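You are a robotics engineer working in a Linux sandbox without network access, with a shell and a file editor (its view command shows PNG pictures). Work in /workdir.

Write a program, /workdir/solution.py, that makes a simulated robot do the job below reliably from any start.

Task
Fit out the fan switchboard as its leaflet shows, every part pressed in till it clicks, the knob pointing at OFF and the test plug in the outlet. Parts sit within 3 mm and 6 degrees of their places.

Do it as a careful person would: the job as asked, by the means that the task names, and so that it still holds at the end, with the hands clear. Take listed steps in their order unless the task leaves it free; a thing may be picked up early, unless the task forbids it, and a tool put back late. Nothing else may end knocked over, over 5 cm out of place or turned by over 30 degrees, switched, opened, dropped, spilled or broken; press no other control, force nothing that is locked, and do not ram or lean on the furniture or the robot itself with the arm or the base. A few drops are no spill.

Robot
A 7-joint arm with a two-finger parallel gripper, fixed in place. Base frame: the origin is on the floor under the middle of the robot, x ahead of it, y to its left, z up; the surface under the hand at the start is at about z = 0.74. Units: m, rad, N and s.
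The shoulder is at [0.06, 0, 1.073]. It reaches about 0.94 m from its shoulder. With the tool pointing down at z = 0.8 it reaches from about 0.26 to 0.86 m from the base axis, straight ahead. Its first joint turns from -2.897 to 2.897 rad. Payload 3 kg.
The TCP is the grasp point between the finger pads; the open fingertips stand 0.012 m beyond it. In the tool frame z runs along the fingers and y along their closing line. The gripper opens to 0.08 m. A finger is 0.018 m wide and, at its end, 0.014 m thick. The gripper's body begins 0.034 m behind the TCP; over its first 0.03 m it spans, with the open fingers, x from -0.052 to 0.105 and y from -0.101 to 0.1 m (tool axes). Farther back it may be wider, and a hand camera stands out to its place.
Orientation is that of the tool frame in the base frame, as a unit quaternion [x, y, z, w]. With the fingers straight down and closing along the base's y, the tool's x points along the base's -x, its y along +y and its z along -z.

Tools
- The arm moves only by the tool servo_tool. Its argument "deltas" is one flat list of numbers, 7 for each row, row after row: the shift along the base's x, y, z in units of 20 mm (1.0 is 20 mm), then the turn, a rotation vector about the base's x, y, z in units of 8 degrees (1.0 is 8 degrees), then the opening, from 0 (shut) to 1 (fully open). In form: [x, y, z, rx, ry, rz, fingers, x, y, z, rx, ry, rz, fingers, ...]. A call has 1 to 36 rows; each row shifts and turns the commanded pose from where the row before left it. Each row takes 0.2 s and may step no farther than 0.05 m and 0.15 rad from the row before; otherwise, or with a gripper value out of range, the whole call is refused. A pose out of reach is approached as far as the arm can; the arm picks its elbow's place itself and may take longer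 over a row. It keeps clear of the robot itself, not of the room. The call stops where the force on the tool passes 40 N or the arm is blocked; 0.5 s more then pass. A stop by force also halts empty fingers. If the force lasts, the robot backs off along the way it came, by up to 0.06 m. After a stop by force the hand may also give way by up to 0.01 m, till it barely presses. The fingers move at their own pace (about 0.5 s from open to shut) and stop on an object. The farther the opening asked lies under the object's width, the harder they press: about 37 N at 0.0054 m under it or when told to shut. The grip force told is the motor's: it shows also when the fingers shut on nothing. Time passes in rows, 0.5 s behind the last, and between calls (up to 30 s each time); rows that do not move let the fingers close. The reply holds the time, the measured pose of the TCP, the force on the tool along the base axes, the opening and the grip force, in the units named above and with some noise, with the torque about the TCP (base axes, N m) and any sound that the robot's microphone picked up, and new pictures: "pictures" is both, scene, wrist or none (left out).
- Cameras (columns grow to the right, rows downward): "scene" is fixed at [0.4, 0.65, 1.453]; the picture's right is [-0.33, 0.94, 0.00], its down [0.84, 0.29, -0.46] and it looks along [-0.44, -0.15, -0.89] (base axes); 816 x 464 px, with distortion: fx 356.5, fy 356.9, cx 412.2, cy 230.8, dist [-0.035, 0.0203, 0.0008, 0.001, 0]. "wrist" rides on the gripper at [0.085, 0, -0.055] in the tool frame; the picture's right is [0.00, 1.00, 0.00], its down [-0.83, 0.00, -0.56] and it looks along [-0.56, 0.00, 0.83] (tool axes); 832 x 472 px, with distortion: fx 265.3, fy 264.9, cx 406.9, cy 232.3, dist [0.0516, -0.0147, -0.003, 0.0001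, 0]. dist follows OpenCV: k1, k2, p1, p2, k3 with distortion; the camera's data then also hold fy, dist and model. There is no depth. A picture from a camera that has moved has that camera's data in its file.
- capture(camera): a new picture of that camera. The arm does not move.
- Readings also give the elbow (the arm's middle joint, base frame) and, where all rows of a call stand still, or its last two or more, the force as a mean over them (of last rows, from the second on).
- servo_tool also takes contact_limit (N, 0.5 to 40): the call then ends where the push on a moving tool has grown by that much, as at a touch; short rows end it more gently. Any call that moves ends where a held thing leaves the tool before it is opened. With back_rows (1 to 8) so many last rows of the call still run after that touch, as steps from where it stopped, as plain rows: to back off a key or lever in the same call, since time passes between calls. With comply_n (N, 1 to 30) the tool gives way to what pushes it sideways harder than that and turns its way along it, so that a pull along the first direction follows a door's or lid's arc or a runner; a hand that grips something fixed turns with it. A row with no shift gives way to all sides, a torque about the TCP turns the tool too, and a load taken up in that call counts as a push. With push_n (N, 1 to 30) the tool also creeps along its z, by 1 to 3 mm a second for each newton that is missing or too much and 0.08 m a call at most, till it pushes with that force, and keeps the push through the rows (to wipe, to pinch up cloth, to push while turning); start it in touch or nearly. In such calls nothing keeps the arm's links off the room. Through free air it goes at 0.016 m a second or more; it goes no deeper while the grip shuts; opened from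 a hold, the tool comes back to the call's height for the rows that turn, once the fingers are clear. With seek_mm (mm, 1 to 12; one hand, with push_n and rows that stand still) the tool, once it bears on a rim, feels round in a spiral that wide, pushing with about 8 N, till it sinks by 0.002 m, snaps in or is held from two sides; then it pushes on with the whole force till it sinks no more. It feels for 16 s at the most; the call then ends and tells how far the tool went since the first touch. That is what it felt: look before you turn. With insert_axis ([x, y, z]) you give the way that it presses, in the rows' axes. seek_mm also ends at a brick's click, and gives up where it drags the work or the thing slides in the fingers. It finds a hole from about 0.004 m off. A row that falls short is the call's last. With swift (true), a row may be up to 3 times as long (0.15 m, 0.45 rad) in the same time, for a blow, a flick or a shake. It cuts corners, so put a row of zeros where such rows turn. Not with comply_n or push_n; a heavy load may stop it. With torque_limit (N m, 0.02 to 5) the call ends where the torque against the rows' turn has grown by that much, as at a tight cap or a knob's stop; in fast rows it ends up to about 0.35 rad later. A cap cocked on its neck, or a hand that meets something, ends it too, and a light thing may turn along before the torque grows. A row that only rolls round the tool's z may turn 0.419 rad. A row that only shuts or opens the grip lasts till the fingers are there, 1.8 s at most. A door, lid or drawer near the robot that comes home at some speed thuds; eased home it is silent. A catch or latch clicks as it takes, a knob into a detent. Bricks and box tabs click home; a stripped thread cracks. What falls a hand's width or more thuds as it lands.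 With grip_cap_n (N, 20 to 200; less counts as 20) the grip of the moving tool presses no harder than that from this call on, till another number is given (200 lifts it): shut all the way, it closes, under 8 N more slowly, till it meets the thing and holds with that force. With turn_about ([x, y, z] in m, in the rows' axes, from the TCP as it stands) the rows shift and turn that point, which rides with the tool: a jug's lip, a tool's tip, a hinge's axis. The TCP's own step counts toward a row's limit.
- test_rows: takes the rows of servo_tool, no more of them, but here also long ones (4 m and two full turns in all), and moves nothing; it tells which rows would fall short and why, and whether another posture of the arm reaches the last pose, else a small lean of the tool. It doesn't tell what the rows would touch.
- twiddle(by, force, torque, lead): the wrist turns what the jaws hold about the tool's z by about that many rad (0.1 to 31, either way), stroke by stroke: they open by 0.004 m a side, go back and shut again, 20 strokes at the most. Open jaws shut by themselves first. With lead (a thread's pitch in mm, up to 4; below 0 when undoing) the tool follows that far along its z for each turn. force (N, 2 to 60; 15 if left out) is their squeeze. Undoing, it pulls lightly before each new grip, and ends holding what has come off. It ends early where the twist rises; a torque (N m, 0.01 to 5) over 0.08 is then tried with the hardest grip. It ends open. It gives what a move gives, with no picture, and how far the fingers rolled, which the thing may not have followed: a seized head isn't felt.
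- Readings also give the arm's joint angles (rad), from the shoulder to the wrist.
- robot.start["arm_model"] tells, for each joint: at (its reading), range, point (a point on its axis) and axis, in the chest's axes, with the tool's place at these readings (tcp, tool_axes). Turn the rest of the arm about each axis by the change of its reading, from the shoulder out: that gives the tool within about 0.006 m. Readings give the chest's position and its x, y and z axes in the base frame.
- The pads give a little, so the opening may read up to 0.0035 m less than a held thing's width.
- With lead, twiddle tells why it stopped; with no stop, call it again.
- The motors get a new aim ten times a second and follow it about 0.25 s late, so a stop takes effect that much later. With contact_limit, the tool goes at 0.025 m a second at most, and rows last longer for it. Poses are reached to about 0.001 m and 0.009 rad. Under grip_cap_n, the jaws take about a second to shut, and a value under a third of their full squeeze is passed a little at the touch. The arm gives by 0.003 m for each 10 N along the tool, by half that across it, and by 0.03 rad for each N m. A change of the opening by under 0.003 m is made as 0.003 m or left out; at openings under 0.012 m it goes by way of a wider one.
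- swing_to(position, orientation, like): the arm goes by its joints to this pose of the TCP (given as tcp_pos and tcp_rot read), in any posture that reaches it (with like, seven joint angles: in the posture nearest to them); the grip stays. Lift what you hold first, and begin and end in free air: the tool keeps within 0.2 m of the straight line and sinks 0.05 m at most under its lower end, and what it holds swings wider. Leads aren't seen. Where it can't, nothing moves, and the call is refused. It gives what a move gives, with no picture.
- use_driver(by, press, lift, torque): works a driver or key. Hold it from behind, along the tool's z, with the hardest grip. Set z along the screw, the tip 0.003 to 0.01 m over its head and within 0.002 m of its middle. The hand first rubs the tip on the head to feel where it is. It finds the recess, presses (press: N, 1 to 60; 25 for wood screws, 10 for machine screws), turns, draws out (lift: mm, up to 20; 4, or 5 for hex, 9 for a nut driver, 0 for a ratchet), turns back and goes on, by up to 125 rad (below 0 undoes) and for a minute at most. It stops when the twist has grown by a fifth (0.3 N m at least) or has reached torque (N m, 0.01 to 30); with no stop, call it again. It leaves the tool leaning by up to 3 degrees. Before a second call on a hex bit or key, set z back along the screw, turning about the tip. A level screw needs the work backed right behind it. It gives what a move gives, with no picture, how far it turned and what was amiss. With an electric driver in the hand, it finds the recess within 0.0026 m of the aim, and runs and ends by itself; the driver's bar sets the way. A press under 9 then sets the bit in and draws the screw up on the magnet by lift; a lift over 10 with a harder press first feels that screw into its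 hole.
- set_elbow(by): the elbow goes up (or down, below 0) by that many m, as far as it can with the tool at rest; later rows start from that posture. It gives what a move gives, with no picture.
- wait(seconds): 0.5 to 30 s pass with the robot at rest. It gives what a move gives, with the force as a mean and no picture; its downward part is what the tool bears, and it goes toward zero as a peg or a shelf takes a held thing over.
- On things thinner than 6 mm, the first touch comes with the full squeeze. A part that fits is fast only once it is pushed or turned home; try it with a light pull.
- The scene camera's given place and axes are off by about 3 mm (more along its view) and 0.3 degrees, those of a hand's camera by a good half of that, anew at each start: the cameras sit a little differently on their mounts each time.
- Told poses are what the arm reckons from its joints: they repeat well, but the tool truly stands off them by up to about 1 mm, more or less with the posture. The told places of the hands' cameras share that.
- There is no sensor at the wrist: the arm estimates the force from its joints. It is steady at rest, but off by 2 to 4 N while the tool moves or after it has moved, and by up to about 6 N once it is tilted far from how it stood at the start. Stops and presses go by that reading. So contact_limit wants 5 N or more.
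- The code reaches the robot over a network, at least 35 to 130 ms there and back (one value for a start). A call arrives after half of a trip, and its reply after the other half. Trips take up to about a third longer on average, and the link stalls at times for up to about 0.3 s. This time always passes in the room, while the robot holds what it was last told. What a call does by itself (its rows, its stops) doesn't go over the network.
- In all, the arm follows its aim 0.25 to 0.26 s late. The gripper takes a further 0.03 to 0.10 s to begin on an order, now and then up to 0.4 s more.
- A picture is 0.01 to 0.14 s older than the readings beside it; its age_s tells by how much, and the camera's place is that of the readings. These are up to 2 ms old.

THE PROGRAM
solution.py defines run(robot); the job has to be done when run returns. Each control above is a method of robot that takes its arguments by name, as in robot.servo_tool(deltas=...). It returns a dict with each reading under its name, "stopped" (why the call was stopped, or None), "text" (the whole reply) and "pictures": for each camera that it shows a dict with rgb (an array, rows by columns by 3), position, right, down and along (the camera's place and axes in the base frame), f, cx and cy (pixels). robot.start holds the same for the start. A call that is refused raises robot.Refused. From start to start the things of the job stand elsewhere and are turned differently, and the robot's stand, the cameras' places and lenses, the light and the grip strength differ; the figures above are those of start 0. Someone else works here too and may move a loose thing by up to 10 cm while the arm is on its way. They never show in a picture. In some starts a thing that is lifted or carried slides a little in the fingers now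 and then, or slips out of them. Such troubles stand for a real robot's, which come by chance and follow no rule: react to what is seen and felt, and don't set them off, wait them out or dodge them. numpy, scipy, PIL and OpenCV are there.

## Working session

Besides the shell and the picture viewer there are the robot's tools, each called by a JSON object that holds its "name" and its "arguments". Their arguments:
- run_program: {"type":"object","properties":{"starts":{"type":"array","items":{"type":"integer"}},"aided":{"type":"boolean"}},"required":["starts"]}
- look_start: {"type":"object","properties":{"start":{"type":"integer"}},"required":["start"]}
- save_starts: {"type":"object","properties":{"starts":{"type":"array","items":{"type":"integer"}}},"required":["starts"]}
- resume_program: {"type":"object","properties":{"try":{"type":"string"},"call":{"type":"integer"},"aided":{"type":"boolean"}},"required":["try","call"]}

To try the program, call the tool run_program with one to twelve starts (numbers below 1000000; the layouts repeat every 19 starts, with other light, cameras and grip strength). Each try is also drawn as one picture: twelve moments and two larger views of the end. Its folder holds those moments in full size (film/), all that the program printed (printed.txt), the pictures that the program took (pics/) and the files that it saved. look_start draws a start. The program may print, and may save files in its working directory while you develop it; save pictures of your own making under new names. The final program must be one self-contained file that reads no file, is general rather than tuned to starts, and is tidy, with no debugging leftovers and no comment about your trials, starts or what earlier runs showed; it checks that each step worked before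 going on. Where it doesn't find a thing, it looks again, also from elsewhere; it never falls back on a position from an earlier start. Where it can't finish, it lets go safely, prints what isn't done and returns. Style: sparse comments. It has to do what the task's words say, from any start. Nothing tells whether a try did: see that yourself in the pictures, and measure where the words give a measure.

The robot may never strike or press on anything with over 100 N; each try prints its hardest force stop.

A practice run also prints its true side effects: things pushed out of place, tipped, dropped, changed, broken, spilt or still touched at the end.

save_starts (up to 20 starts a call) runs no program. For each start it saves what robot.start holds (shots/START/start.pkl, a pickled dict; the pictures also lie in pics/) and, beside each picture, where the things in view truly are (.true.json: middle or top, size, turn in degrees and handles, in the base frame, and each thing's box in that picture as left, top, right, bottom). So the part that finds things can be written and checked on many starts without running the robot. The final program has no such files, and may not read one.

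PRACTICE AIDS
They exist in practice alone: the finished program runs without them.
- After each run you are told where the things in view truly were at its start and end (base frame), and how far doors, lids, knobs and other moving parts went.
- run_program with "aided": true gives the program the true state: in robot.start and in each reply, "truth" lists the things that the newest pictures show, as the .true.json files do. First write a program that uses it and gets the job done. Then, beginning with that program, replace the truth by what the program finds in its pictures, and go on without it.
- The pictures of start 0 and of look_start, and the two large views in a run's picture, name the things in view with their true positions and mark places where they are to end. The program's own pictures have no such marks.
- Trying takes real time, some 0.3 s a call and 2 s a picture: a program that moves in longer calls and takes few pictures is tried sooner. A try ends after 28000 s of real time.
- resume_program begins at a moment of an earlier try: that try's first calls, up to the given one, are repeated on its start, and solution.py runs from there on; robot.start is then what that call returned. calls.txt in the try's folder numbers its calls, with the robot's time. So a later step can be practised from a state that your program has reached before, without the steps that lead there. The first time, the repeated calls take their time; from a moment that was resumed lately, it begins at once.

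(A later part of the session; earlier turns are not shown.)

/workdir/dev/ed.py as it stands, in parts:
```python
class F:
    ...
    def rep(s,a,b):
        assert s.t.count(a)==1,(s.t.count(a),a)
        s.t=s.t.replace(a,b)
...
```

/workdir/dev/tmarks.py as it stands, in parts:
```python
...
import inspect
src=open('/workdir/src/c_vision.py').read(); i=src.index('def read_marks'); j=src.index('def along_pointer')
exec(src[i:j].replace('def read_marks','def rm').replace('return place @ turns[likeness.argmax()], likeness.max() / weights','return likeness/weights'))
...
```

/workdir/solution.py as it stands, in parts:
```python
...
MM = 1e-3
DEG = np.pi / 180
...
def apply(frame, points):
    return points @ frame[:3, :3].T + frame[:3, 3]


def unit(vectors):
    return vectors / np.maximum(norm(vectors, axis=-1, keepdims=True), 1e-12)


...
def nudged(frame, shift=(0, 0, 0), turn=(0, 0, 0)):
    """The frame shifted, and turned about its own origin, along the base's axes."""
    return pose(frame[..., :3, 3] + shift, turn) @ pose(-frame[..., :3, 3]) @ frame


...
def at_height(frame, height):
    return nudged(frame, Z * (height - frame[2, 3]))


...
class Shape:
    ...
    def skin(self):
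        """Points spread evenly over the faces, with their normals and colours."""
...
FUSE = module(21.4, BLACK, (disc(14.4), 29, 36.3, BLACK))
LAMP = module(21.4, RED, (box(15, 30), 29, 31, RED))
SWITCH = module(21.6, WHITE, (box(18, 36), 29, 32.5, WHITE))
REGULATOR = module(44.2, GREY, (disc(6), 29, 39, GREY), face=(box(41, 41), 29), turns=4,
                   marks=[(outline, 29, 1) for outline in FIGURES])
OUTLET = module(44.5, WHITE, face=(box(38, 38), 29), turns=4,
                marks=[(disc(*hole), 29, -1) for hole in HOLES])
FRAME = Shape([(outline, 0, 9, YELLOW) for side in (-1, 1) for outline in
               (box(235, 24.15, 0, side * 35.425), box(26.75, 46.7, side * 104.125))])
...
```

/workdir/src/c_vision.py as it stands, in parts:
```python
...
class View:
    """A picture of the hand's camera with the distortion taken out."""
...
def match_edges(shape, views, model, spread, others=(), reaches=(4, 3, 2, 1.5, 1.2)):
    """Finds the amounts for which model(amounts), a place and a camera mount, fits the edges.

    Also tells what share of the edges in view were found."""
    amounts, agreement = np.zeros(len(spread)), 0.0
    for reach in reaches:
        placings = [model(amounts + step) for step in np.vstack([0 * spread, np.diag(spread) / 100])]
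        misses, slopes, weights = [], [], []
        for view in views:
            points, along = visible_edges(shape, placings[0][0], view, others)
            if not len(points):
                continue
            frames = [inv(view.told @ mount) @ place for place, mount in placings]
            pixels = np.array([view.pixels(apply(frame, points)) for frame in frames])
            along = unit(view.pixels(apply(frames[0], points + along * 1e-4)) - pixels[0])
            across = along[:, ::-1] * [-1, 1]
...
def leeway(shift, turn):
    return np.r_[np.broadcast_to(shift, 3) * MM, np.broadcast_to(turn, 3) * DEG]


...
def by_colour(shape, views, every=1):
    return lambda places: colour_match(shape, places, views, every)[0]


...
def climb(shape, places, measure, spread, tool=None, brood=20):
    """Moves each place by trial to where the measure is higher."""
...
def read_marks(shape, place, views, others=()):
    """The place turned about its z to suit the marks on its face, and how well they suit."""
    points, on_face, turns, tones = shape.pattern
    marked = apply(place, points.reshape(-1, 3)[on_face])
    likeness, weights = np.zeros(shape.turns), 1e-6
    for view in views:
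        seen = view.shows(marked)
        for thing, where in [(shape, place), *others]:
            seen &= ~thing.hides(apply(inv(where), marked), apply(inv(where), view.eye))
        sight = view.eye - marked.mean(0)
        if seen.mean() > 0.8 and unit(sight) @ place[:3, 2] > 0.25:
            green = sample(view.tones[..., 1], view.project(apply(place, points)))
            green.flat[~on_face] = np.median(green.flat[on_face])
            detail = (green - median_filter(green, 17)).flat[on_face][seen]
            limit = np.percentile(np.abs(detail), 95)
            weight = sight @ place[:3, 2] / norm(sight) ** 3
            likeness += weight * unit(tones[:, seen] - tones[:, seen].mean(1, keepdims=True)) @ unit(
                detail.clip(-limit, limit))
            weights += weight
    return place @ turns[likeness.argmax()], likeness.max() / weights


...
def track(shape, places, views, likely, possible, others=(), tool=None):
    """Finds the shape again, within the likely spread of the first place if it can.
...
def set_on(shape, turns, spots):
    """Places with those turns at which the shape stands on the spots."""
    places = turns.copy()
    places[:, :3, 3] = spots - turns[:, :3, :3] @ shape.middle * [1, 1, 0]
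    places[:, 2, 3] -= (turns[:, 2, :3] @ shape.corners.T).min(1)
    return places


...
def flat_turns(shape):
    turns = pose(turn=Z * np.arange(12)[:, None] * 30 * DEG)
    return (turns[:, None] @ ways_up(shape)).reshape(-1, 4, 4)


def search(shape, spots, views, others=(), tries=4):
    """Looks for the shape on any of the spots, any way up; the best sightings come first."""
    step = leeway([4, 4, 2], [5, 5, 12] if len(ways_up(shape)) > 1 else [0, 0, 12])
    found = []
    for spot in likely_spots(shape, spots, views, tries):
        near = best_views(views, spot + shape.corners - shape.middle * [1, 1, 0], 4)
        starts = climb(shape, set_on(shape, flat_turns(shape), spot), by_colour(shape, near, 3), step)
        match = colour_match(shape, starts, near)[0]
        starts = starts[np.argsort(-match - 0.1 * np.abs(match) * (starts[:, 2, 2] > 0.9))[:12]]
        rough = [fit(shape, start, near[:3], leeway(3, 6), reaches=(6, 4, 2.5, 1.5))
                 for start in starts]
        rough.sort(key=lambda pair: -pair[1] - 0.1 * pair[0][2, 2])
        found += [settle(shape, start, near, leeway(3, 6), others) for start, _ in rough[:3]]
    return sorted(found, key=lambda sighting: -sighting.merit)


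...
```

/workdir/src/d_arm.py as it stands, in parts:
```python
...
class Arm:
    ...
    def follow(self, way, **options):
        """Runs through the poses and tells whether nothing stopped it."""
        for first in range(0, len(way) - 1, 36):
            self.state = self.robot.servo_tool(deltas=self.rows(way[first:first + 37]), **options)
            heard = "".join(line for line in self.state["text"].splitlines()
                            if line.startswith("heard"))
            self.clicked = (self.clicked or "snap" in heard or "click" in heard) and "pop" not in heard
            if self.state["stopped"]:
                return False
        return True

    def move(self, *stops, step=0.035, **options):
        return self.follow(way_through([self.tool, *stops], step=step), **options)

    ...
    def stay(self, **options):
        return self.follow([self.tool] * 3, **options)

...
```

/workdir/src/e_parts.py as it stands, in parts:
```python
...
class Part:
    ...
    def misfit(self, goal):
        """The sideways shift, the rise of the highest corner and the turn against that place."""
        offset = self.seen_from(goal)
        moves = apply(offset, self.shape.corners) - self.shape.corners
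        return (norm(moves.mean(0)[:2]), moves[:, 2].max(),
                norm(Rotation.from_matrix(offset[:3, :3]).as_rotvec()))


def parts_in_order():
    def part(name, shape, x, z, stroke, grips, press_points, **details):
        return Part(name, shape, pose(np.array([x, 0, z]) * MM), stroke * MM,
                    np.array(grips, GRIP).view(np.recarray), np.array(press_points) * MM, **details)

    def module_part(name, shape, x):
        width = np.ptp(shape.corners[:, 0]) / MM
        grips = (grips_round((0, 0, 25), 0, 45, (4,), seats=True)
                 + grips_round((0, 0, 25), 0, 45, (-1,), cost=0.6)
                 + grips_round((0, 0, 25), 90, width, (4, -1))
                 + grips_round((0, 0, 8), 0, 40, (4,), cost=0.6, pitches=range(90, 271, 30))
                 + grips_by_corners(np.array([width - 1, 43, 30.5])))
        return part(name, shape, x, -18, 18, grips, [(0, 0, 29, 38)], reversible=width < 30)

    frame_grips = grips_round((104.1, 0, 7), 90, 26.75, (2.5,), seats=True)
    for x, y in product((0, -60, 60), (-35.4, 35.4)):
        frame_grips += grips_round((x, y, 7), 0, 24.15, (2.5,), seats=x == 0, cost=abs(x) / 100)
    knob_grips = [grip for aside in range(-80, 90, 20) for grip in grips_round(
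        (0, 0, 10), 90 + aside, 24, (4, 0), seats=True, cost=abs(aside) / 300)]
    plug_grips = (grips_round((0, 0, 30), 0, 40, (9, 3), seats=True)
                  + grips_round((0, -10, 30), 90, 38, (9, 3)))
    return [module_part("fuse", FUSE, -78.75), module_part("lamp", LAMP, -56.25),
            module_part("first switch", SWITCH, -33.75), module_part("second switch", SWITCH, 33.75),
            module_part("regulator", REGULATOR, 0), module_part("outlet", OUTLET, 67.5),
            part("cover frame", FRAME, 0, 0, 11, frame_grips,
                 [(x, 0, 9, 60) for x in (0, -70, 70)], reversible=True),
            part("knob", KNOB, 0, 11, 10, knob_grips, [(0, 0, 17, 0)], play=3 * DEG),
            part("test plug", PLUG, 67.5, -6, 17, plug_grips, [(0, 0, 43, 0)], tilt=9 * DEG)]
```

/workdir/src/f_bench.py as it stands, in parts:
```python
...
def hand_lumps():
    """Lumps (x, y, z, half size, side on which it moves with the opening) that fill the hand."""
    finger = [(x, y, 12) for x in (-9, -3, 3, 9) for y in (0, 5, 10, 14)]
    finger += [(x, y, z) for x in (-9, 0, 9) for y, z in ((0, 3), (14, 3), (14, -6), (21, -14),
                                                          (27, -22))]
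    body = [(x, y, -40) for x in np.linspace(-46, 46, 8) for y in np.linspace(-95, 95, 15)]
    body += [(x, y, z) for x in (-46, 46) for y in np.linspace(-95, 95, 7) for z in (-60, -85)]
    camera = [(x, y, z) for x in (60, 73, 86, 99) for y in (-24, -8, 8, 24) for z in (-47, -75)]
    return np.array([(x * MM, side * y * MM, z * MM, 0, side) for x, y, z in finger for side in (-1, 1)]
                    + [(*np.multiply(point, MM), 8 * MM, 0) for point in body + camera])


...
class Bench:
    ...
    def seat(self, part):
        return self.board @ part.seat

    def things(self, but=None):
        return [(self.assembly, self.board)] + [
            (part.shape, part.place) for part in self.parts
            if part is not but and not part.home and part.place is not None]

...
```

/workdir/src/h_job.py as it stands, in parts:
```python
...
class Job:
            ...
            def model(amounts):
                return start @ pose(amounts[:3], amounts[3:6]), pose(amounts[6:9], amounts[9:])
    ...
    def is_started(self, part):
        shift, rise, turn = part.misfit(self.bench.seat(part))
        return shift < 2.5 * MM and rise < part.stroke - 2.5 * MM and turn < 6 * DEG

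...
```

```bash
cd /workdir && cat src/g_plan.py src/h_job.py
```

```text
# ---------------------------------------------------------------- planning

HOVER = 0.045
REGRASP_COST = 2.5


def wrist_costs(tools):
    """Fingers that point far outward would make the wrist turn over."""
    turn = np.abs(wrist_turn(tools))
    outward = np.arcsin((tools[:, :2, 2] * unit(tools[:, :2, 3])).sum(1).clip(-1, 1))
    costs = ((turn / (170 * DEG)) ** 6 + (lean(tools) / (40 * DEG)) ** 2
             + (outward / (10 * DEG) - 1.2).clip(0) ** 2)
    return np.where(turn < 170 * DEG, costs, np.inf)


def grip_costs(reliefs, tools, grips):
    """How awkward each grip is with the tool at those poses."""
    costs = grips.cost + wrist_costs(tools)
    costs[(lean(tools) > 63 * DEG) | (np.abs(tools[:, 2, 1]) > 0.5)] = np.inf
    open_ = np.isfinite(costs)
    room, likely_room = (relief.hand_room(tools[open_], grips.gap[open_]) for relief in reliefs)
    costs[open_] += np.where(room > 1.9 * MM, 5 * np.exp(-room.clip(0) / (2 * MM)), np.inf)
    costs[open_] += (np.minimum(room, 4 * MM) - likely_room).clip(0) / (3 * MM)
    costs[open_] += (-likely_room).clip(0) / MM
    return costs


def taking(place, grips):
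    """Tool poses for those grips, more level than the part, which the fingers will square up."""
    tools, points = place @ grips.tool, apply(place, grips.point)
    slope = tools[..., 2:3, 1]
    turn = unit(np.cross(Z, tools[..., :3, 1])) * np.arcsin(slope.clip(-0.3, 0.3))
    return pose(points, turn) @ pose(-points) @ tools


def setting_down(part, rest, held):
    """Tool poses that leave the part at rest; it is let go tilted where that spares the hand."""
    tools = rest @ held
    excess = (lean(tools) - 20 * DEG).clip(0, part.tilt)
    tools = nudged(tools, turn=-unit(swing_from_upright(tools)) * excess[:, None])
    lowest = apply_each(tools @ inv(held), part.shape.corners)[..., 2].min(1)
    return nudged(tools, Z * (apply(rest, part.shape.corners)[:, 2].min() - lowest[:, None]))


def resting_places(bench, part, relief):
    turns = pose(-bench.frame[:3, 3]) @ bench.frame @ flat_turns(part.shape)
    rests = np.vstack([set_on(part.shape, turns, spot)
                       for spot in bench.free_spots(part, 216 // len(turns))])
    room = relief.room(apply_each(rests, part.shape.skin[0]) + Z * 0.01).min(1)
    return rests[room > 5 * MM]


def plan_move(bench, arm, part):
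    """Chooses a grip, and a rest to set the part down at where it must be taken again first.

    Returns the part's place as it is to be thought of, the grip, and the rest or None."""
    reliefs, grips = bench.reliefs(but=part), part.grips
    places = part.likenesses(part.place)
    grasps = np.array([taking(place, grips) for place in places])
    picking = np.array([grip_costs(reliefs, tools, grips) for tools in grasps])
    for failed in part.failed_grasps:
        picking += 2 * np.exp(-2 * norm((grasps - failed) * [1, 1, 1, 40], axis=(2, 3)) ** 2)
    ends = bench.seat(part) @ grips.tool
    seating = np.where(grips.seats, wrist_costs(ends), np.inf)
    rests, ends, onward = [None], [ends], [seating]

    if (picking + seating).min() > REGRASP_COST + 1:
        options = resting_places(bench, part, reliefs[1])
        releases = [setting_down(part, rest, grips.tool) for rest in options]
        leaving = np.array([grip_costs(reliefs, tools, grips) for tools in releases])
        retaking = np.array([grip_costs(reliefs, rest @ grips.tool, grips) for rest in options])
        still_to_go = seating
        for _ in range(3 * bool(len(options))):
            by_rest = REGRASP_COST + leaving + (retaking + still_to_go).min(1, keepdims=True)
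            still_to_go = np.minimum(seating, by_rest.min(0))
        if len(options):
            rests, ends, onward = rests + list(options), ends + releases, onward + list(by_rest)

    totals = picking[:, None] + np.array(onward)
    for _ in range(20):
        which, where, how = np.unravel_index(totals.argmin(), totals.shape)
        if np.isinf(totals.min()):
            break
        grasp, end = grasps[which, how], ends[where][how]
        fetch = nudged(grasp, Z * HOVER), grasp, nudged(grasp, Z * HOVER)
        if arm.reaches(*fetch, nudged(end, Z * HOVER), end):
            return places[which], grips[how], rests[where]
        if arm.reaches(*fetch):
            totals[:, where, alike(grips, grips[how])] = np.inf
        else:
            totals[which, :, alike(grips, grips[how])] = np.inf
    raise Trouble(f"the hand finds no way to take the {part.name}")


def plan_route(bench, start, goal, gap, load):
    """Stops that take the hand, and the points of its load, up, across and down to the goal."""
    relief = bench.reliefs()[1]
    away = bench.frame[:3, 1]
    for lift, limit in sorted(product(np.arange(0, 0.16, 0.012), (0.3, 0.12, 0.06, 0, -0.06)),
                              key=lambda option: option[0] - 0.15 * option[1]):
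        first, last = (at_height(end, max(start[2, 3], goal[2, 3]) + lift) for end in (start, goal))
        across = [first, *(nudged(end, -away * max(away @ (end - bench.frame)[:3, 3] - limit, 0))
                           for end in (first, last)), last]
        way = way_through(across, step=0.008, twist=0.05)
        room = min(relief.hand_room(way, gap).min(), relief.room(apply_each(way, load)).min())
        if room > 9 * MM:
            break
    return [*across, goal]


# ---------------------------------------------------------------- the job

CAMERA = np.array([0.085, 0, -0.055])
# The camera's place over the bench in mm, and the hand's heading and pitch in degrees.
LOOKOUTS = ((0, -40, 270, 90, -28), (-200, -60, 230, 25, -12), (-120, -170, 220, 75, -10),
            (140, -170, 220, 110, -10), (200, 20, 220, 180, -12), (190, 130, 230, 200, -12),
            (-100, 100, 240, 180, -20))
FOUND, FOUND_IN_HAND = 0.95, 0.8
STEPS_PER_PART = 36


def overlaps(shape, place, things):
    return any(other.holds(apply(inv(where) @ place, shape.skin[0] - 3 * MM * shape.skin[1])).mean()
               > 0.08 for other, where in things)


class Job:
    def __init__(self, robot):
        self.arm = Arm(robot)
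        self.parts = parts_in_order()
        self.bench = None
        self.mount = np.eye(4)
        self.surveys = 0
        self.held = self.grip = self.hold = self.grasp = None

    # ------------------------------------------------------------ moving and looking

    def go(self, goal):
        load = np.zeros((1, 3))
        if self.held:
            load = apply(inv(self.hold), np.vstack([self.held.shape.skin[0], self.held.shape.corners]))
        if not self.arm.move(*plan_route(self.bench, self.arm.tool, goal, self.arm.gap, load)):
            raise Trouble("the arm was stopped on its way")
        if norm((self.arm.tool - goal)[:3, 3]) > 3 * MM:
            self.arm.move(goal)

    def look(self):
        self.arm.stay(pictures="wrist")
        return View(self.arm.state["pictures"]["wrist"], self.arm.tool, self.arm.opening, self.mount)

    def find_board(self):
        """Looks down from above, to both sides if need be, until the board is seen."""
        self.arm.gap = 0.08
        start = self.arm.tool
        spots = grid(spaced(-0.9, 0.9, 0.008), spaced(-0.9, 0.9, 0.008), [TABLE]).reshape(-1, 3)
        spots = spots[np.abs(norm(spots[:, :2], axis=1) - 0.58) < 0.3]
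        for aside in (0, -25, 25, -50, 50):
            heading = np.arctan2(start[1, 3], start[0, 3]) + aside * DEG
            self.arm.move(at_height(self.arm.tool, HIGH), hand_pose(
                (0.5 * np.cos(heading), 0.5 * np.sin(heading), HIGH), heading, -30 * DEG))
            view = self.look()
            green = view.colours[(*view.cells(view.project(spots)), MAT)] > 0.5
            if green.sum() > 100:
                on_mat = spots[within(wrapped(spots[green, :2]), spots[:, :2])]
                board = search(BOARD, on_mat, [view], tries=3)[0]
                if board.merit > 0.8:
                    self.bench = Bench(board.place, self.parts)
                    return
        raise Trouble("the switchboard is not to be seen")

    def walk_round(self):
        views = []
        for lookout in LOOKOUTS:
            x, y, z, heading, pitch = lookout + CHANCE.uniform(-1, 1, 5) * (
                [25, 15, 10, 12, 4] if self.surveys else 0)
            hand = hand_pose((0, 0, 0), heading * DEG, pitch * DEG)
            for share in (1, 0.75, 0.5):
                eye = np.array([x * share, y * share, z]) * MM
                goal = self.bench.frame @ nudged(hand, eye - apply(hand, CAMERA))
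                if self.arm.reaches(goal):
                    self.go(goal)
                    views.append(self.look())
                    break
        if len(views) < 3:
            self.arm.untwist()
            raise Trouble("the arm cannot get round the bench")
        return views

    def calibrate(self, views):
        """Fits the board together with how the camera sits on its mount."""
        def fit_from(start):
            def model(amounts):
                return start @ pose(amounts[:3], amounts[3:6]), pose(amounts[6:9], amounts[9:])
            amounts, agreement = match_edges(
                self.bench.assembly, views, model, np.r_[leeway(3, [0.3, 0.3, 2]), leeway(2, 0.3)],
                reaches=(6, 4, 3, 2, 1.5, 1.2))
            return agreement, *model(amounts)

        spots = self.bench.floor[::4, ::4].reshape(-1, 3)
        spots = spots[norm(spots - self.bench.frame[:3, 3], axis=1) < 0.12]
        seen = search(BOARD, spots, views, tries=1)[0].place
        if seen[:3, 0] @ self.bench.board[:3, 0] < 0:
            seen = seen @ HALF_TURN
        agreement, board, self.mount = max(fit_from(self.bench.board), fit_from(seen),
                                           key=lambda found: found[0])
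        if agreement < 0.3:
            raise Trouble("the switchboard cannot be made out")
        for view in views:
            view.mount = self.mount
        if not self.parts[0].offered and end_dividers(board, views).argmax():
            board = fit_from(board @ HALF_TURN)[1]
        self.bench = Bench(board, self.parts)

    def find_in_seat(self, part, views):
        seat = self.bench.seat(part)
        near = best_views(views, apply(seat, part.shape.corners), 3)
        sighting = track(part.shape, [nudged(seat, Z * part.stroke * share) for share in (0, 0.5, 1)],
                         near, leeway([1, 1, 2], 1), leeway(3, 5), self.bench.things())
        if sighting.merit > FOUND and sighting.edges > (0.45 if self.arm.clicked else 0.55):
            part.place = sighting.place
        else:
            self.arm.clicked = False

    def find_fallen(self, part, spots, views):
        """Looks for the part on the board, and on those spots that are near the mishap."""
        others = [(other.shape, other.place) for other in self.parts if other.place is not None]
        near = spots[norm((spots - part.mishap)[:, :2], axis=1) < 0.15]
        sightings = [sighting for area in (self.bench.spots_on_board(), near) if len(area)
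                     for sighting in search_by_edges(part.shape, area, views, self.bench.things())
                     if sighting.merit > FOUND and sighting.edges > 0.5
                     and not overlaps(part.shape, sighting.place, others)]
        if sightings:
            part.place = max(sightings, key=lambda sighting: sighting.merit).place

    def find_parts(self, views):
        """Gives each loose part the best sighting that no other thing accounts for."""
        loose = [part for part in self.parts if not part.home]
        for part in loose:
            part.place = None
        if loose[0].offered:
            self.find_in_seat(loose[0], views)
        sightings = []
        for spots, least in zip(self.bench.spots(), (1.3, 1.2, 1.1)):
            things = self.bench.things()
            for shape, place in things[1:]:
                spots = spots[norm(spots - apply(place, shape.middle), axis=1) > 0.025]
            for shape in dict.fromkeys(part.shape for part in loose if part.place is None):
                sightings += zip(repeat(shape), search(shape, spots, views, things))
            sightings.sort(key=lambda pair: -pair[1].merit - 10 * pair[0].radius)
            for shape, sighting in sightings:
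                wanted = [part for part in loose if part.shape is shape and part.place is None]
                if wanted and sighting.merit > least and not overlaps(
                        shape, sighting.place, self.bench.things()):
                    wanted[0].place = sighting.place
            if loose[0].place is None and loose[0].mishap is not None:
                self.find_fallen(loose[0], spots, views)

    def survey(self):
        self.arm.gap = 0.08
        views = self.walk_round()
        self.surveys += 1
        self.calibrate(views)
        self.bench.outline_mat(views)
        self.find_parts(views)
        self.bench.map_the_rest(views)

    def look_again(self, part, places, likely):
        """Puts right the part's place from where the hand is, or forgets it if it isn't there."""
        sighting = track(part.shape, places, [self.look()], likely, leeway(4, 5),
                         self.bench.things(part))
        part.place = sighting.place if sighting.merit > FOUND or sighting.edges > 0.75 else None
        if part.place is None:
            raise Trouble(f"the {part.name} is not where it was")

    def look_in_hand(self, view):
        """Puts right how the part is held: squared by the fingers, slid down, or as it lay."""
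        self.check_hold()
        squared, as_it_lay = view.tool @ inv([self.grip.tool, self.hold])
        sighting = track(self.held.shape, [squared, nudged(squared, -Z * 4 * MM), as_it_lay], [view],
                         leeway([1.5, 1, 0.7], [0.25, 0.25, 0.3]), leeway([4, 1, 4], [1.5, 8, 1.5]),
                         tool=view.tool)
        if sighting.merit > FOUND_IN_HAND:
            self.hold = inv(sighting.place) @ view.tool
        return sighting.merit > FOUND_IN_HAND

    # ------------------------------------------------------------ handling

    def check_hold(self):
        if self.arm.opening < 0.012:
            raise Trouble(f"the {self.held.name} has left the fingers")

    def take(self, part):
        """Picks the part up; returns where it is to be set down, or None for its seat."""
        part.presses = 0
        for _ in range(4):
            planned, grip, rest = plan_move(self.bench, self.arm, part)
            self.grip, self.grasp, self.arm.gap = grip, taking(planned, grip), grip.gap
            self.go(nudged(self.grasp, Z * HOVER))
            self.look_again(part, [planned], leeway([2, 2, 0.7], [0.4, 0.4, 2]))
            shift, rise, turn = part.misfit(planned)
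            if max(shift, abs(rise)) < 3 * MM and turn < 6 * DEG:
                break
        else:
            raise Trouble(f"the {part.name} is not seen the same way twice")
        self.grasp = taking(part.place, grip)
        self.arm.move(nudged(self.grasp, Z * (HOVER - 0.01)), self.grasp, contact_limit=8)
        if norm((self.arm.tool - self.grasp)[:3, 3]) > 2.5 * MM:
            raise Trouble(f"the fingers met something on the way to the {part.name}")
        self.arm.set_gap(0)
        self.held, self.hold = part, inv(part.place) @ self.grasp
        part.place, self.arm.clicked = None, False
        if not -4 * MM < self.arm.opening - grip.width < 2 * MM:
            raise Trouble(f"the fingers did not get hold of the {part.name}")
        self.arm.shift(Z * HOVER, step=0.015)
        self.check_hold()
        return rest

    def let_go(self, slack):
        if self.arm.opening > 0.012:
            self.held.place = self.arm.tool @ inv(self.hold)
        self.held = None
        self.arm.set_gap(self.arm.opening + slack)
        self.arm.shift(Z * HOVER, step=0.015)

    def lower_and_let_go(self, release):
        self.arm.move(release, contact_limit=6)
        self.let_go(slack=8 * MM)

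    def set_down(self, rest):
        self.go(nudged(setting_down(self.held, rest, self.hold[None])[0], Z * 0.025))
        self.look_in_hand(self.look())
        self.lower_and_let_go(setting_down(self.held, rest, self.hold[None])[0])

    def line_up(self, part):
        """Brings the held part just over its seat, going by one picture of both.

        Returns the tool's pose for the seated part."""
        view = self.look()
        if not self.look_in_hand(view):
            raise Trouble(f"the {part.name} cannot be made out in the fingers")
        board, agreement = fit(self.bench.assembly, self.bench.board, [view],
                               leeway([1, 1, 0.5], [0.1, 0.1, 0.3]),
                               [(part.shape, view.tool @ inv(self.hold))])
        if agreement < 0.3:
            raise Trouble("the switchboard is not where it was")
        seated = board @ part.seat @ self.hold
        if lean(seated) > 14 * DEG:
            raise Trouble(f"the {part.name} has turned in the fingers")
        self.arm.move(at_height(seated, view.tool[2, 3]), nudged(seated, Z * (part.stroke + 3 * MM)),
                      step=0.012)
        return seated

    def feel_in(self, part):
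        """Feels for the seat with the held part and pushes it in; tells whether it entered."""
        seated = self.line_up(part)
        self.arm.stay(push_n=26, seek_mm=3, insert_axis=[0, 0, -1])
        self.check_hold()
        if not self.arm.clicked and (self.arm.tool - seated)[2, 3] > part.stroke - 3 * MM:
            self.arm.move(nudged(seated, Z * (part.stroke + 0.02)))
            return False
        self.arm.push_until_click()
        return True

    def insert(self, part):
        self.go(nudged(self.bench.seat(part) @ self.hold, Z * (part.stroke + 0.02)))
        part.offered = True
        if part.shape is FRAME:
            self.arm.move(nudged(self.line_up(part), Z * (part.stroke - 3 * MM)), contact_limit=6)
        elif not any(self.feel_in(part) for _ in range(3)):
            raise Trouble(f"the {part.name} does not go in")
        self.let_go(slack=5 * MM)
        self.inspect(part)

    def press(self, part):
        part.presses += 1
        for x, y, z, gap in part.press_points:
            touch = self.bench.seat(part) @ hand_pose((x, y, z + 0.012), np.pi)
            self.arm.gap = gap
            self.go(nudged(touch, Z * (part.stroke + 0.012)))
            self.arm.move(touch, contact_limit=8)
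            self.arm.push_until_click()
            self.arm.shift(Z * HOVER)
            if self.arm.clicked:
                break
        self.arm.gap = 0.07
        self.inspect(part)

    def ease_frame_down(self, part):
        """Slides the frame, with both fingertips, off the modules' edges where it rides on them."""
        seat, ways, tried = self.bench.seat(part), np.array([X, -X, Y, -Y]), np.zeros(4)
        for _ in range(4):
            offset, corners = part.seen_from(seat), raised(box(180, 45), 0)
            moves = apply(offset, corners) - corners
            slide = moves[moves[:, 2] > moves[:, 2].max() - 3 * MM].mean(0)
            choice = np.argmax(ways @ (offset[2, :3] / DEG - 3 * slide / MM) - 8 * tried)
            tried[choice] += 1
            way = ways[choice]
            touch = hand_pose(Z * 16.5 * MM - way * ((part.shape.corners @ way).max() + 9 * MM),
                              np.pi if way[0] else np.pi / 2)
            beside, beyond = (seat @ nudged(touch, way * by * MM) for by in (-8, 2))
            self.arm.gap = 0.07 if way[1] else 0.05
            self.go(nudged(beside, Z * 0.025))
            if self.arm.move(beside, contact_limit=8):
                self.arm.move(beyond, step=3 * MM, contact_limit=10)
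            self.arm.move(at_height(beside, self.arm.tool[2, 3]), nudged(beside, Z * HOVER))
            self.inspect(part)
            if self.is_started(part):
                return

    def turn_to_off(self, knob):
        """Turns the seated knob on its shaft, the short way round."""
        seat, grips = self.bench.seat(knob), knob.grips[knob.grips.seats]
        ends = seat @ grips.tool
        starts = seat @ pose(turn=Z * turn_between(seat, knob.place)[2]) @ grips.tool
        best = np.argmin(grips.cost + wrist_costs(starts) + wrist_costs(ends)
                         + np.abs(wrist_turn(starts) - wrist_turn(ends)))
        self.arm.gap = grips.gap[best]
        self.go(nudged(starts[best], Z * HOVER))
        if self.arm.move(starts[best], contact_limit=8):
            self.arm.set_gap(0)
            self.arm.move(ends[best], torque_limit=0.6)
            self.arm.set_gap(grips.gap[best])
        self.arm.shift(Z * HOVER)
        self.inspect(knob)

    def inspect(self, part):
        seat = self.bench.seat(part)
        if self.arm.clicked:
            self.look_again(part, [seat], leeway([0.7, 0.7, 2], 0.7))
        else:
            self.look_again(part, [nudged(seat, Z * 2 * MM), part.place], leeway(3, 5))
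        if self.arm.clicked and part.shape is not KNOB and not self.is_home(part):
            raise Trouble(f"the {part.name} has clicked but is not seen in its place")

    def is_home(self, part):
        if not self.arm.clicked:
            return False
        shift, rise, turn = part.misfit(self.bench.seat(part))
        return shift < 3 * MM and abs(rise) < 4.5 * MM and turn < part.play

    def is_started(self, part):
        shift, rise, turn = part.misfit(self.bench.seat(part))
        return shift < 2.5 * MM and rise < part.stroke - 2.5 * MM and turn < 6 * DEG

    def rides_on_modules(self, part):
        shift, rise, turn = part.misfit(self.bench.seat(part))
        return part.shape is FRAME and shift < 5 * MM and turn < 12 * DEG and not self.is_started(part)

    # ------------------------------------------------------------ the steps

    def advance(self, part):
        self.grasp = None
        if self.arm.is_twisted():
            self.arm.untwist()
        if part.place is None:
            self.survey()
            if part.place is None:
                raise Trouble(f"the {part.name} is not to be seen")
        elif self.arm.clicked and part.shape is KNOB:
            self.turn_to_off(part)
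        elif self.is_started(part) and part.presses < 2:
            self.press(part)
        elif self.rides_on_modules(part):
            self.ease_frame_down(part)
        elif (rest := self.take(part)) is None:
            self.insert(part)
        else:
            self.set_down(rest)
        part.home = self.is_home(part)

    def free_hand(self):
        """Puts back what the hand still holds, and lifts the hand."""
        if self.held and self.arm.opening > 0.012:
            self.arm.move(*plan_route(self.bench, self.arm.tool, nudged(self.grasp, Z * 0.02),
                                      self.arm.gap, apply(inv(self.hold), self.held.shape.corners)))
            self.lower_and_let_go(self.grasp)
        elif self.held:
            self.held = None
        if self.arm.tool[2, 3] < TABLE + 0.1:
            self.arm.shift(Z * HOVER)

    def install(self, part):
        """Works on the part until it is home; after any trouble the bench is looked over anew."""
        self.arm.clicked = False
        reason = f"the {part.name} did not click home"
        for _ in range(STEPS_PER_PART):
            if part.home:
                break
            try:
                self.advance(part)
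            except (Trouble, self.arm.robot.Refused) as trouble:
                reason = trouble
                if self.grasp is not None:
                    part.failed_grasps.append(self.grasp)
                    part.mishap = self.arm.tool[:3, 3]
                self.free_hand()
                part.place = None
        if not part.home:
            raise Trouble(reason)

    def work(self):
        self.find_board()
        for part in self.parts:
            self.install(part)

    def withdraw(self):
        self.free_hand()
        self.arm.move(at_height(self.arm.tool, max(self.arm.tool[2, 3], TABLE + 0.22)))


def run(robot):
    job = Job(robot)
    try:
        job.work()
    except Exception as trouble:
        print(f"Stopped: {trouble}.")
    job.withdraw()
    left = [part.name for part in job.parts if not part.home]
    print(f"Not fitted: {', '.join(left)}." if left else "All parts have clicked home.")
```

```bash
cd /workdir && cp -r src dev/src_031 && cat dev/ed.py && cat > /tmp/tidy.py <<'EOF'
exec(open('/workdir/dev/ed.py').read())
with F('c_vision.py') as f:
    f.rep('''        placings = [model(amounts + step) for step in np.vstack([0 * spread, np.diag(spread) / 100])]
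''','''        probes = np.vstack([0 * spread, np.diag(spread) / 100])
        placings = [model(amounts + probe) for probe in probes]
''')
    f.rep('''            likeness += weight * unit(tones[:, seen] - tones[:, seen].mean(1, keepdims=True)) @ unit(
                detail.clip(-limit, limit))
''','''            expected = unit(tones[:, seen] - tones[:, seen].mean(1, keepdims=True))
            likeness += weight * expected @ unit(detail.clip(-limit, limit))
''')
    f.rep('''        starts = climb(shape, set_on(shape, flat_turns(shape), spot), by_colour(shape, near, 3), step)
''','''        starts = set_on(shape, flat_turns(shape), spot)
        starts = climb(shape, starts, by_colour(shape, near, 3), step)
''')
with F('d_arm.py') as f:
    f.rep('''            self.clicked = (self.clicked or "snap" in heard or "click" in heard) and "pop" not in heard
''','''            clicked = self.clicked or "snap" in heard or "click" in heard
            self.clicked = clicked and "pop" not in heard
''')
with F('e_parts.py') as f:
    f.rep('''    return [module_part("fuse", FUSE, -78.75), module_part("lamp", LAMP, -56.25),
            module_part("first switch", SWITCH, -33.75), module_part("second switch", SWITCH, 33.75),
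            module_part("regulator", REGULATOR, 0), module_part("outlet", OUTLET, 67.5),
''','''    return [module_part("fuse", FUSE, -78.75),
            module_part("lamp", LAMP, -56.25),
            module_part("first switch", SWITCH, -33.75),
            module_part("second switch", SWITCH, 33.75),
            module_part("regulator", REGULATOR, 0),
            module_part("outlet", OUTLET, 67.5),
''')
with F('f_bench.py') as f:
    f.rep('''    return np.array([(x * MM, side * y * MM, z * MM, 0, side) for x, y, z in finger for side in (-1, 1)]
                    + [(*np.multiply(point, MM), 8 * MM, 0) for point in body + camera])
''','''    moving = [(x * MM, side * y * MM, z * MM, 0, side) for x, y, z in finger for side in (-1, 1)]
    return np.array(moving + [(*np.multiply(point, MM), 8 * MM, 0) for point in body + camera])
''')
with F('h_job.py') as f:
    f.rep('''            load = apply(inv(self.hold), np.vstack([self.held.shape.skin[0], self.held.shape.corners]))
''','''            shape = self.held.shape
            load = apply(inv(self.hold), np.vstack([shape.skin[0], shape.corners]))
''')
    f.rep('''        self.arm.stay(pictures="wrist")
        return View(self.arm.state["pictures"]["wrist"], self.arm.tool, self.arm.opening, self.mount)
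''','''        self.arm.stay(pictures="wrist")
        picture = self.arm.state["pictures"]["wrist"]
        return View(picture, self.arm.tool, self.arm.opening, self.mount)
''')
    f.rep('''        sighting = track(part.shape, [nudged(seat, Z * part.stroke * share) for share in (0, 0.5, 1)],
                         near, leeway([1, 1, 2], 1), leeway(3, 5), self.bench.things())
''','''        places = [nudged(seat, Z * part.stroke * share) for share in (0, 0.5, 1)]
        sighting = track(part.shape, places, near, leeway([1, 1, 2], 1), leeway(3, 5),
                         self.bench.things())
''')
    f.rep('''                         leeway([1.5, 1, 0.7], [0.25, 0.25, 0.3]), leeway([4, 1, 4], [1.5, 8, 1.5]),
                         tool=view.tool)
''','''                         leeway([1.5, 1, 0.7], [0.25, 0.25, 0.3]), leeway([4, 1, 4], [1.5, 8, 1.5]),
                         tool=view.tool)
''')
    f.rep('''        sighting = track(self.held.shape, [squared, nudged(squared, -Z * 4 * MM), as_it_lay], [view],
                         leeway([1.5, 1, 0.7], [0.25, 0.25, 0.3]), leeway([4, 1, 4], [1.5, 8, 1.5]),
                         tool=view.tool)
''','''        places = [squared, nudged(squared, -Z * 4 * MM), as_it_lay]
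        sighting = track(self.held.shape, places, [view], leeway([1.5, 1, 0.7], [0.25, 0.25, 0.3]),
                         leeway([4, 1, 4], [1.5, 8, 1.5]), tool=view.tool)
''')
    f.rep('''        self.arm.move(at_height(seated, view.tool[2, 3]), nudged(seated, Z * (part.stroke + 3 * MM)),
                      step=0.012)
''','''        ready = nudged(seated, Z * (part.stroke + 3 * MM))
        self.arm.move(at_height(seated, view.tool[2, 3]), ready, step=0.012)
''')
    f.rep('''        shift, rise, turn = part.misfit(self.bench.seat(part))
        return part.shape is FRAME and shift < 5 * MM and turn < 12 * DEG and not self.is_started(part)
''','''        shift, _, turn = part.misfit(self.bench.seat(part))
        near = shift < 5 * MM and turn < 12 * DEG
        return part.shape is FRAME and near and not self.is_started(part)
''')
EOF
python3 /tmp/tidy.py && awk 'length > 100 {print FILENAME": "FNR": "length}' src/*.py; python3 dev/build.py hooks && python3 -m pyflakes solution.py 2>&1 | head; python3 -c "import ast;ast.parse(open('/workdir/solution.py').read())"; cat dev/hooks.py; cat dev/ins.py
```

```text
class F:
    def __init__(s,n): s.n='/workdir/src/'+n; s.t=open(s.n).read()
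    def __enter__(s): return s
    def __exit__(s,e,*a):
        if e is None: open(s.n,'w').write(s.t)
    def rep(s,a,b):
        assert s.t.count(a)==1,(s.t.count(a),a)
        s.t=s.t.replace(a,b)
    def between(s,a,b,new):
        i=s.t.index(a); j=s.t.index(b,i); s.t=s.t[:i]+new+s.t[j:]
python3.13: No module named pyflakes
# ---- dev hooks
import pickle, time, traceback
np.set_printoptions(precision=1, suppress=True, linewidth=200)
_LOG = open('log.txt', 'w')
_J = {}
def _t(): return _J['job'].arm.state.get('t', 0) if 'job' in _J else 0
def log(*a, show=False):
    s = f'{_t():6.1f} ' + ' '.join(str(x) for x in a)
    _LOG.write(s + '\n'); _LOG.flush()
    if show: print(s)
def _e(a, b):
    d = inv(b) @ a; return np.r_[d[:3, 3] / MM, Rotation.from_matrix(d[:3, :3]).as_rotvec() / DEG]
def _b(p):
    j = _J['job']
    return None if p is None else _e(p, j.bench.board) if j.bench else p[:3, 3]
_N = dict(calls=0, views=0)
_init = Job.__init__
def _i(self, robot):
    _init(self, robot); _J['job'] = self
    for p in self.parts[:OPT.get('SKIP', 0)]: p.home = True
Job.__init__ = _i
_follow = Arm.follow
def _f(self, way, **o):
    r = _follow(self, way, **o); _N['calls'] += -(-(len(way) - 1) // 36)
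    extra = [l[:60] for l in self.state['text'].splitlines() if l.startswith(('heard', 'stopped', 'the tool went'))]
    log(f"   #{_N['calls']} n{len(way)-1}", o or '', _b(self.tool), 'miss', _e(self.tool, way[-1]), 'F', self.state['ft_force'], f'op {self.opening*1000:.1f}', 'q', np.array(self.state['joint angles'])[[2,4,5,6]], extra or '')
    return r
Arm.follow = _f
_reach = Arm.reaches
def _r(self, *s):
    r = _reach(self, *s); _N['calls'] += 1
    if not r: log('   no reach', _b(s[-1]))
    return r
Arm.reaches = _r
_look = Job.look
def _l(self):
    v = _look(self); _N['views'] += 1
    p = dict(self.arm.state['pictures']['wrist']); p['tool'] = v.tool; p['opening'] = self.arm.opening; p['truth'] = self.arm.state.get('truth'); p['mount'] = self.mount
    if self.bench: p['board'] = self.bench.board
    p['parts'] = [(q.name, q.place, q.home) for q in self.parts]; p['held'] = self.held and (self.held.name, self.hold)
    pickle.dump(p, open(f"v{_N['views']:03d}.pkl", 'wb')); log('  view', _N['views'])
    return v
Job.look = _l
_track = track
def track(shape, places, views, likely, possible, others=(), tool=None):
    s = _track(shape, places, views, likely, possible, others, tool); place = places[0]
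    log('  track', _b(s.place), 'moved', _e(s.place, place), f'e{s.edges:.2f} c{s.colour:.2f} m{s.marks:.2f}')
    return s
_plan = plan_move
def plan_move(bench, arm, part):
    t0 = time.process_time(); r = _plan(bench, arm, part)
    log(' plan', part.name, 'grip', _e(r[1].tool, DOWN), f'gap {r[1].gap*1000:.0f}', 'rest', _b(r[2]), f'{time.process_time()-t0:.1f}s')
    return r
def _wrap(name, after=None):
    f = getattr(Job, name)
    def g(self, *a, **k):
        log(name, *[x.name for x in a if isinstance(x, Part)], f"(call {_N['calls']})")
        try: r = f(self, *a, **k)
        except Trouble as t:
            if name == 'advance': log('TROUBLE', t, show='practice' not in str(t))
            raise
        if after: after(self, *a)
        return r
    setattr(Job, name, g)
def _sv(self):
    log(' board', self.bench.board[:3, 3] * 1000, 'mount', _e(self.mount, np.eye(4)))
    for p in self.parts:
        if not p.home: log('  ', p.name, _b(p.place))
    h = np.maximum(self.bench.heights(self.bench.things()), self.bench.leaflets)
    im = np.dstack([self.bench.clutter * 5000, h * 3000, self.bench.mat * 60]).clip(0, 255).astype(np.uint8)
    cv2.imwrite(f'map{self.surveys}.png', np.rot90(im))
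_wrap('survey', _sv)
for _n in ('advance', 'take', 'insert', 'set_down', 'press', 'free_hand', 'line_up', 'ease_frame_down', 'turn_to_off'): _wrap(_n)
_wrap('inspect', lambda self, part: log(' seen', part.name, 'click' if self.arm.clicked else 'no click', _e(part.seen_from(self.bench.seat(part)), np.eye(4))))
_run = run
def run(robot):
    try: _run(robot)
    except Exception:
        log(traceback.format_exc(), show=True)
    log('end', _N, show=True)
if OPT.get('DROP'):
    _go = Job.go; _rng = np.random.default_rng(); _drops = {}
    def _g(self, goal):
        if self.held and _drops.get(self.held.name, 0) < OPT.get('MAXD', 1) and _rng.random() < OPT['DROP']:
            _drops[self.held.name] = _drops.get(self.held.name, 0) + 1
            load = apply(inv(self.hold), np.vstack([self.held.shape.skin[0], self.held.shape.corners]))
            way = way_through([self.arm.tool, *plan_route(self.bench, self.arm.tool, goal, self.arm.gap, load)])
            k = int(_rng.integers(0, max(1, min(len(way) - 2, 14))))
            rows = self.arm.rows(way[:k + 3]); wide = min(1, (self.arm.opening + 0.01) / 0.08)
            for i in range(k, len(rows) // 7): rows[7 * i + 6] = wide
            self.arm.state = self.arm.robot.servo_tool(deltas=rows); _N['calls'] += 1
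            log('   DROPPED', self.held.name, 'row', k, _b(self.arm.tool))
            self.arm.stay() if 0 else None
            self.arm.gap = wide * 0.08; self.arm.stay(); self.arm.set_gap(0)
            raise Trouble('practice drop')
        return _go(self, goal)
    Job.go = _g
if OPT.get('ONBOARD'):
    _rng2 = np.random.default_rng(); _done = set(); _ins = Job.insert
    def _i2(self, part):
        if part.name in _done or len(_done) >= OPT['ONBOARD']: return _ins(self, part)
        _done.add(part.name)
        goal = nudged(self.bench.seat(part) @ self.hold, Z * (part.stroke + 0.025), Z * _rng2.uniform(-1, 1))
        where = apply(self.bench.board, np.array([_rng2.uniform(-0.1, 0.1), _rng2.uniform(-0.04, 0.04), 0]))
        goal[:2, 3] = where[:2]
        if abs(wrist_turn(goal)) > 2.8: goal = nudged(goal, turn=-Z * np.sign(wrist_turn(goal)) * 0.5)
        self.go(goal)
        rows = self.arm.rows(np.array([goal, nudged(goal, np.r_[_rng2.normal(size=2) * 0.012, 0])] + [goal] * 0))
        rows[6] = min(1, (self.arm.opening + 0.01) / 0.08); self.arm.gap = rows[6] * 0.08
        self.arm.state = self.arm.robot.servo_tool(deltas=rows); self.arm.stay(); self.arm.shift(Z * 0.03); self.arm.set_gap(0)
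        log('   DROPPED', part.name, _b(self.arm.tool))
        raise Trouble('practice drop')
    Job.insert = _i2
if OPT.get('STEPS'): STEPS_PER_PART = OPT['STEPS']
if OPT.get('UPTO'):
    def _w(self):
        self.find_board()
        for part in self.parts[:OPT['UPTO']]: self.install(part)
    Job.work = _w
if OPT.get('SURVEYS'):
    _sv2 = Job.survey
    def _s2(self):
        _sv2(self)
        if _done and self.surveys >= OPT['SURVEYS']: raise SystemError('enough')
    Job.survey = _s2
_unt = Arm.untwist
def _u(self):
    log('UNTWIST', self.state['joint angles'], show=True); _unt(self); _N['calls'] += 1; log('  now', self.state['joint angles'], self.state['stopped'])
Arm.untwist = _u
# usage: ins.py RUNGLOB -> one line per part: what it took
import sys,glob,re
for d in sorted(glob.glob('/workdir/runs/'+sys.argv[1])):
    cur=None; out={}
    for l in open(d+'/log.txt'):
        m=re.match(r'\s*[\d.]+ advance (.*) \(',l)
        if m: cur=m.group(1); out.setdefault(cur,'')
        if cur is None: continue
        for k,c in ((' survey (','S'),(' take ','t'),(' plan ','.'),(' set_down','R'),(' line_up','L'),(' press ','P'),(' ease_frame','E'),(' turn_to_off','O'),('TROUBLE','!'),('force on the tool passed','F'),('heard: snap','*'),('heard: pop','o'),('heard: thud','~'),('left the tool','v'),('DROPPED','D'),('UNTWIST','U')):
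            if k in l: out[cur]+=c
        if 'push_n' in l and 'snap' not in l: out[cur]+='?'
    print(d.split('/')[-1],' '.join(f"{k.split()[-1][:4]}:{v}" for k,v in out.items()))
```

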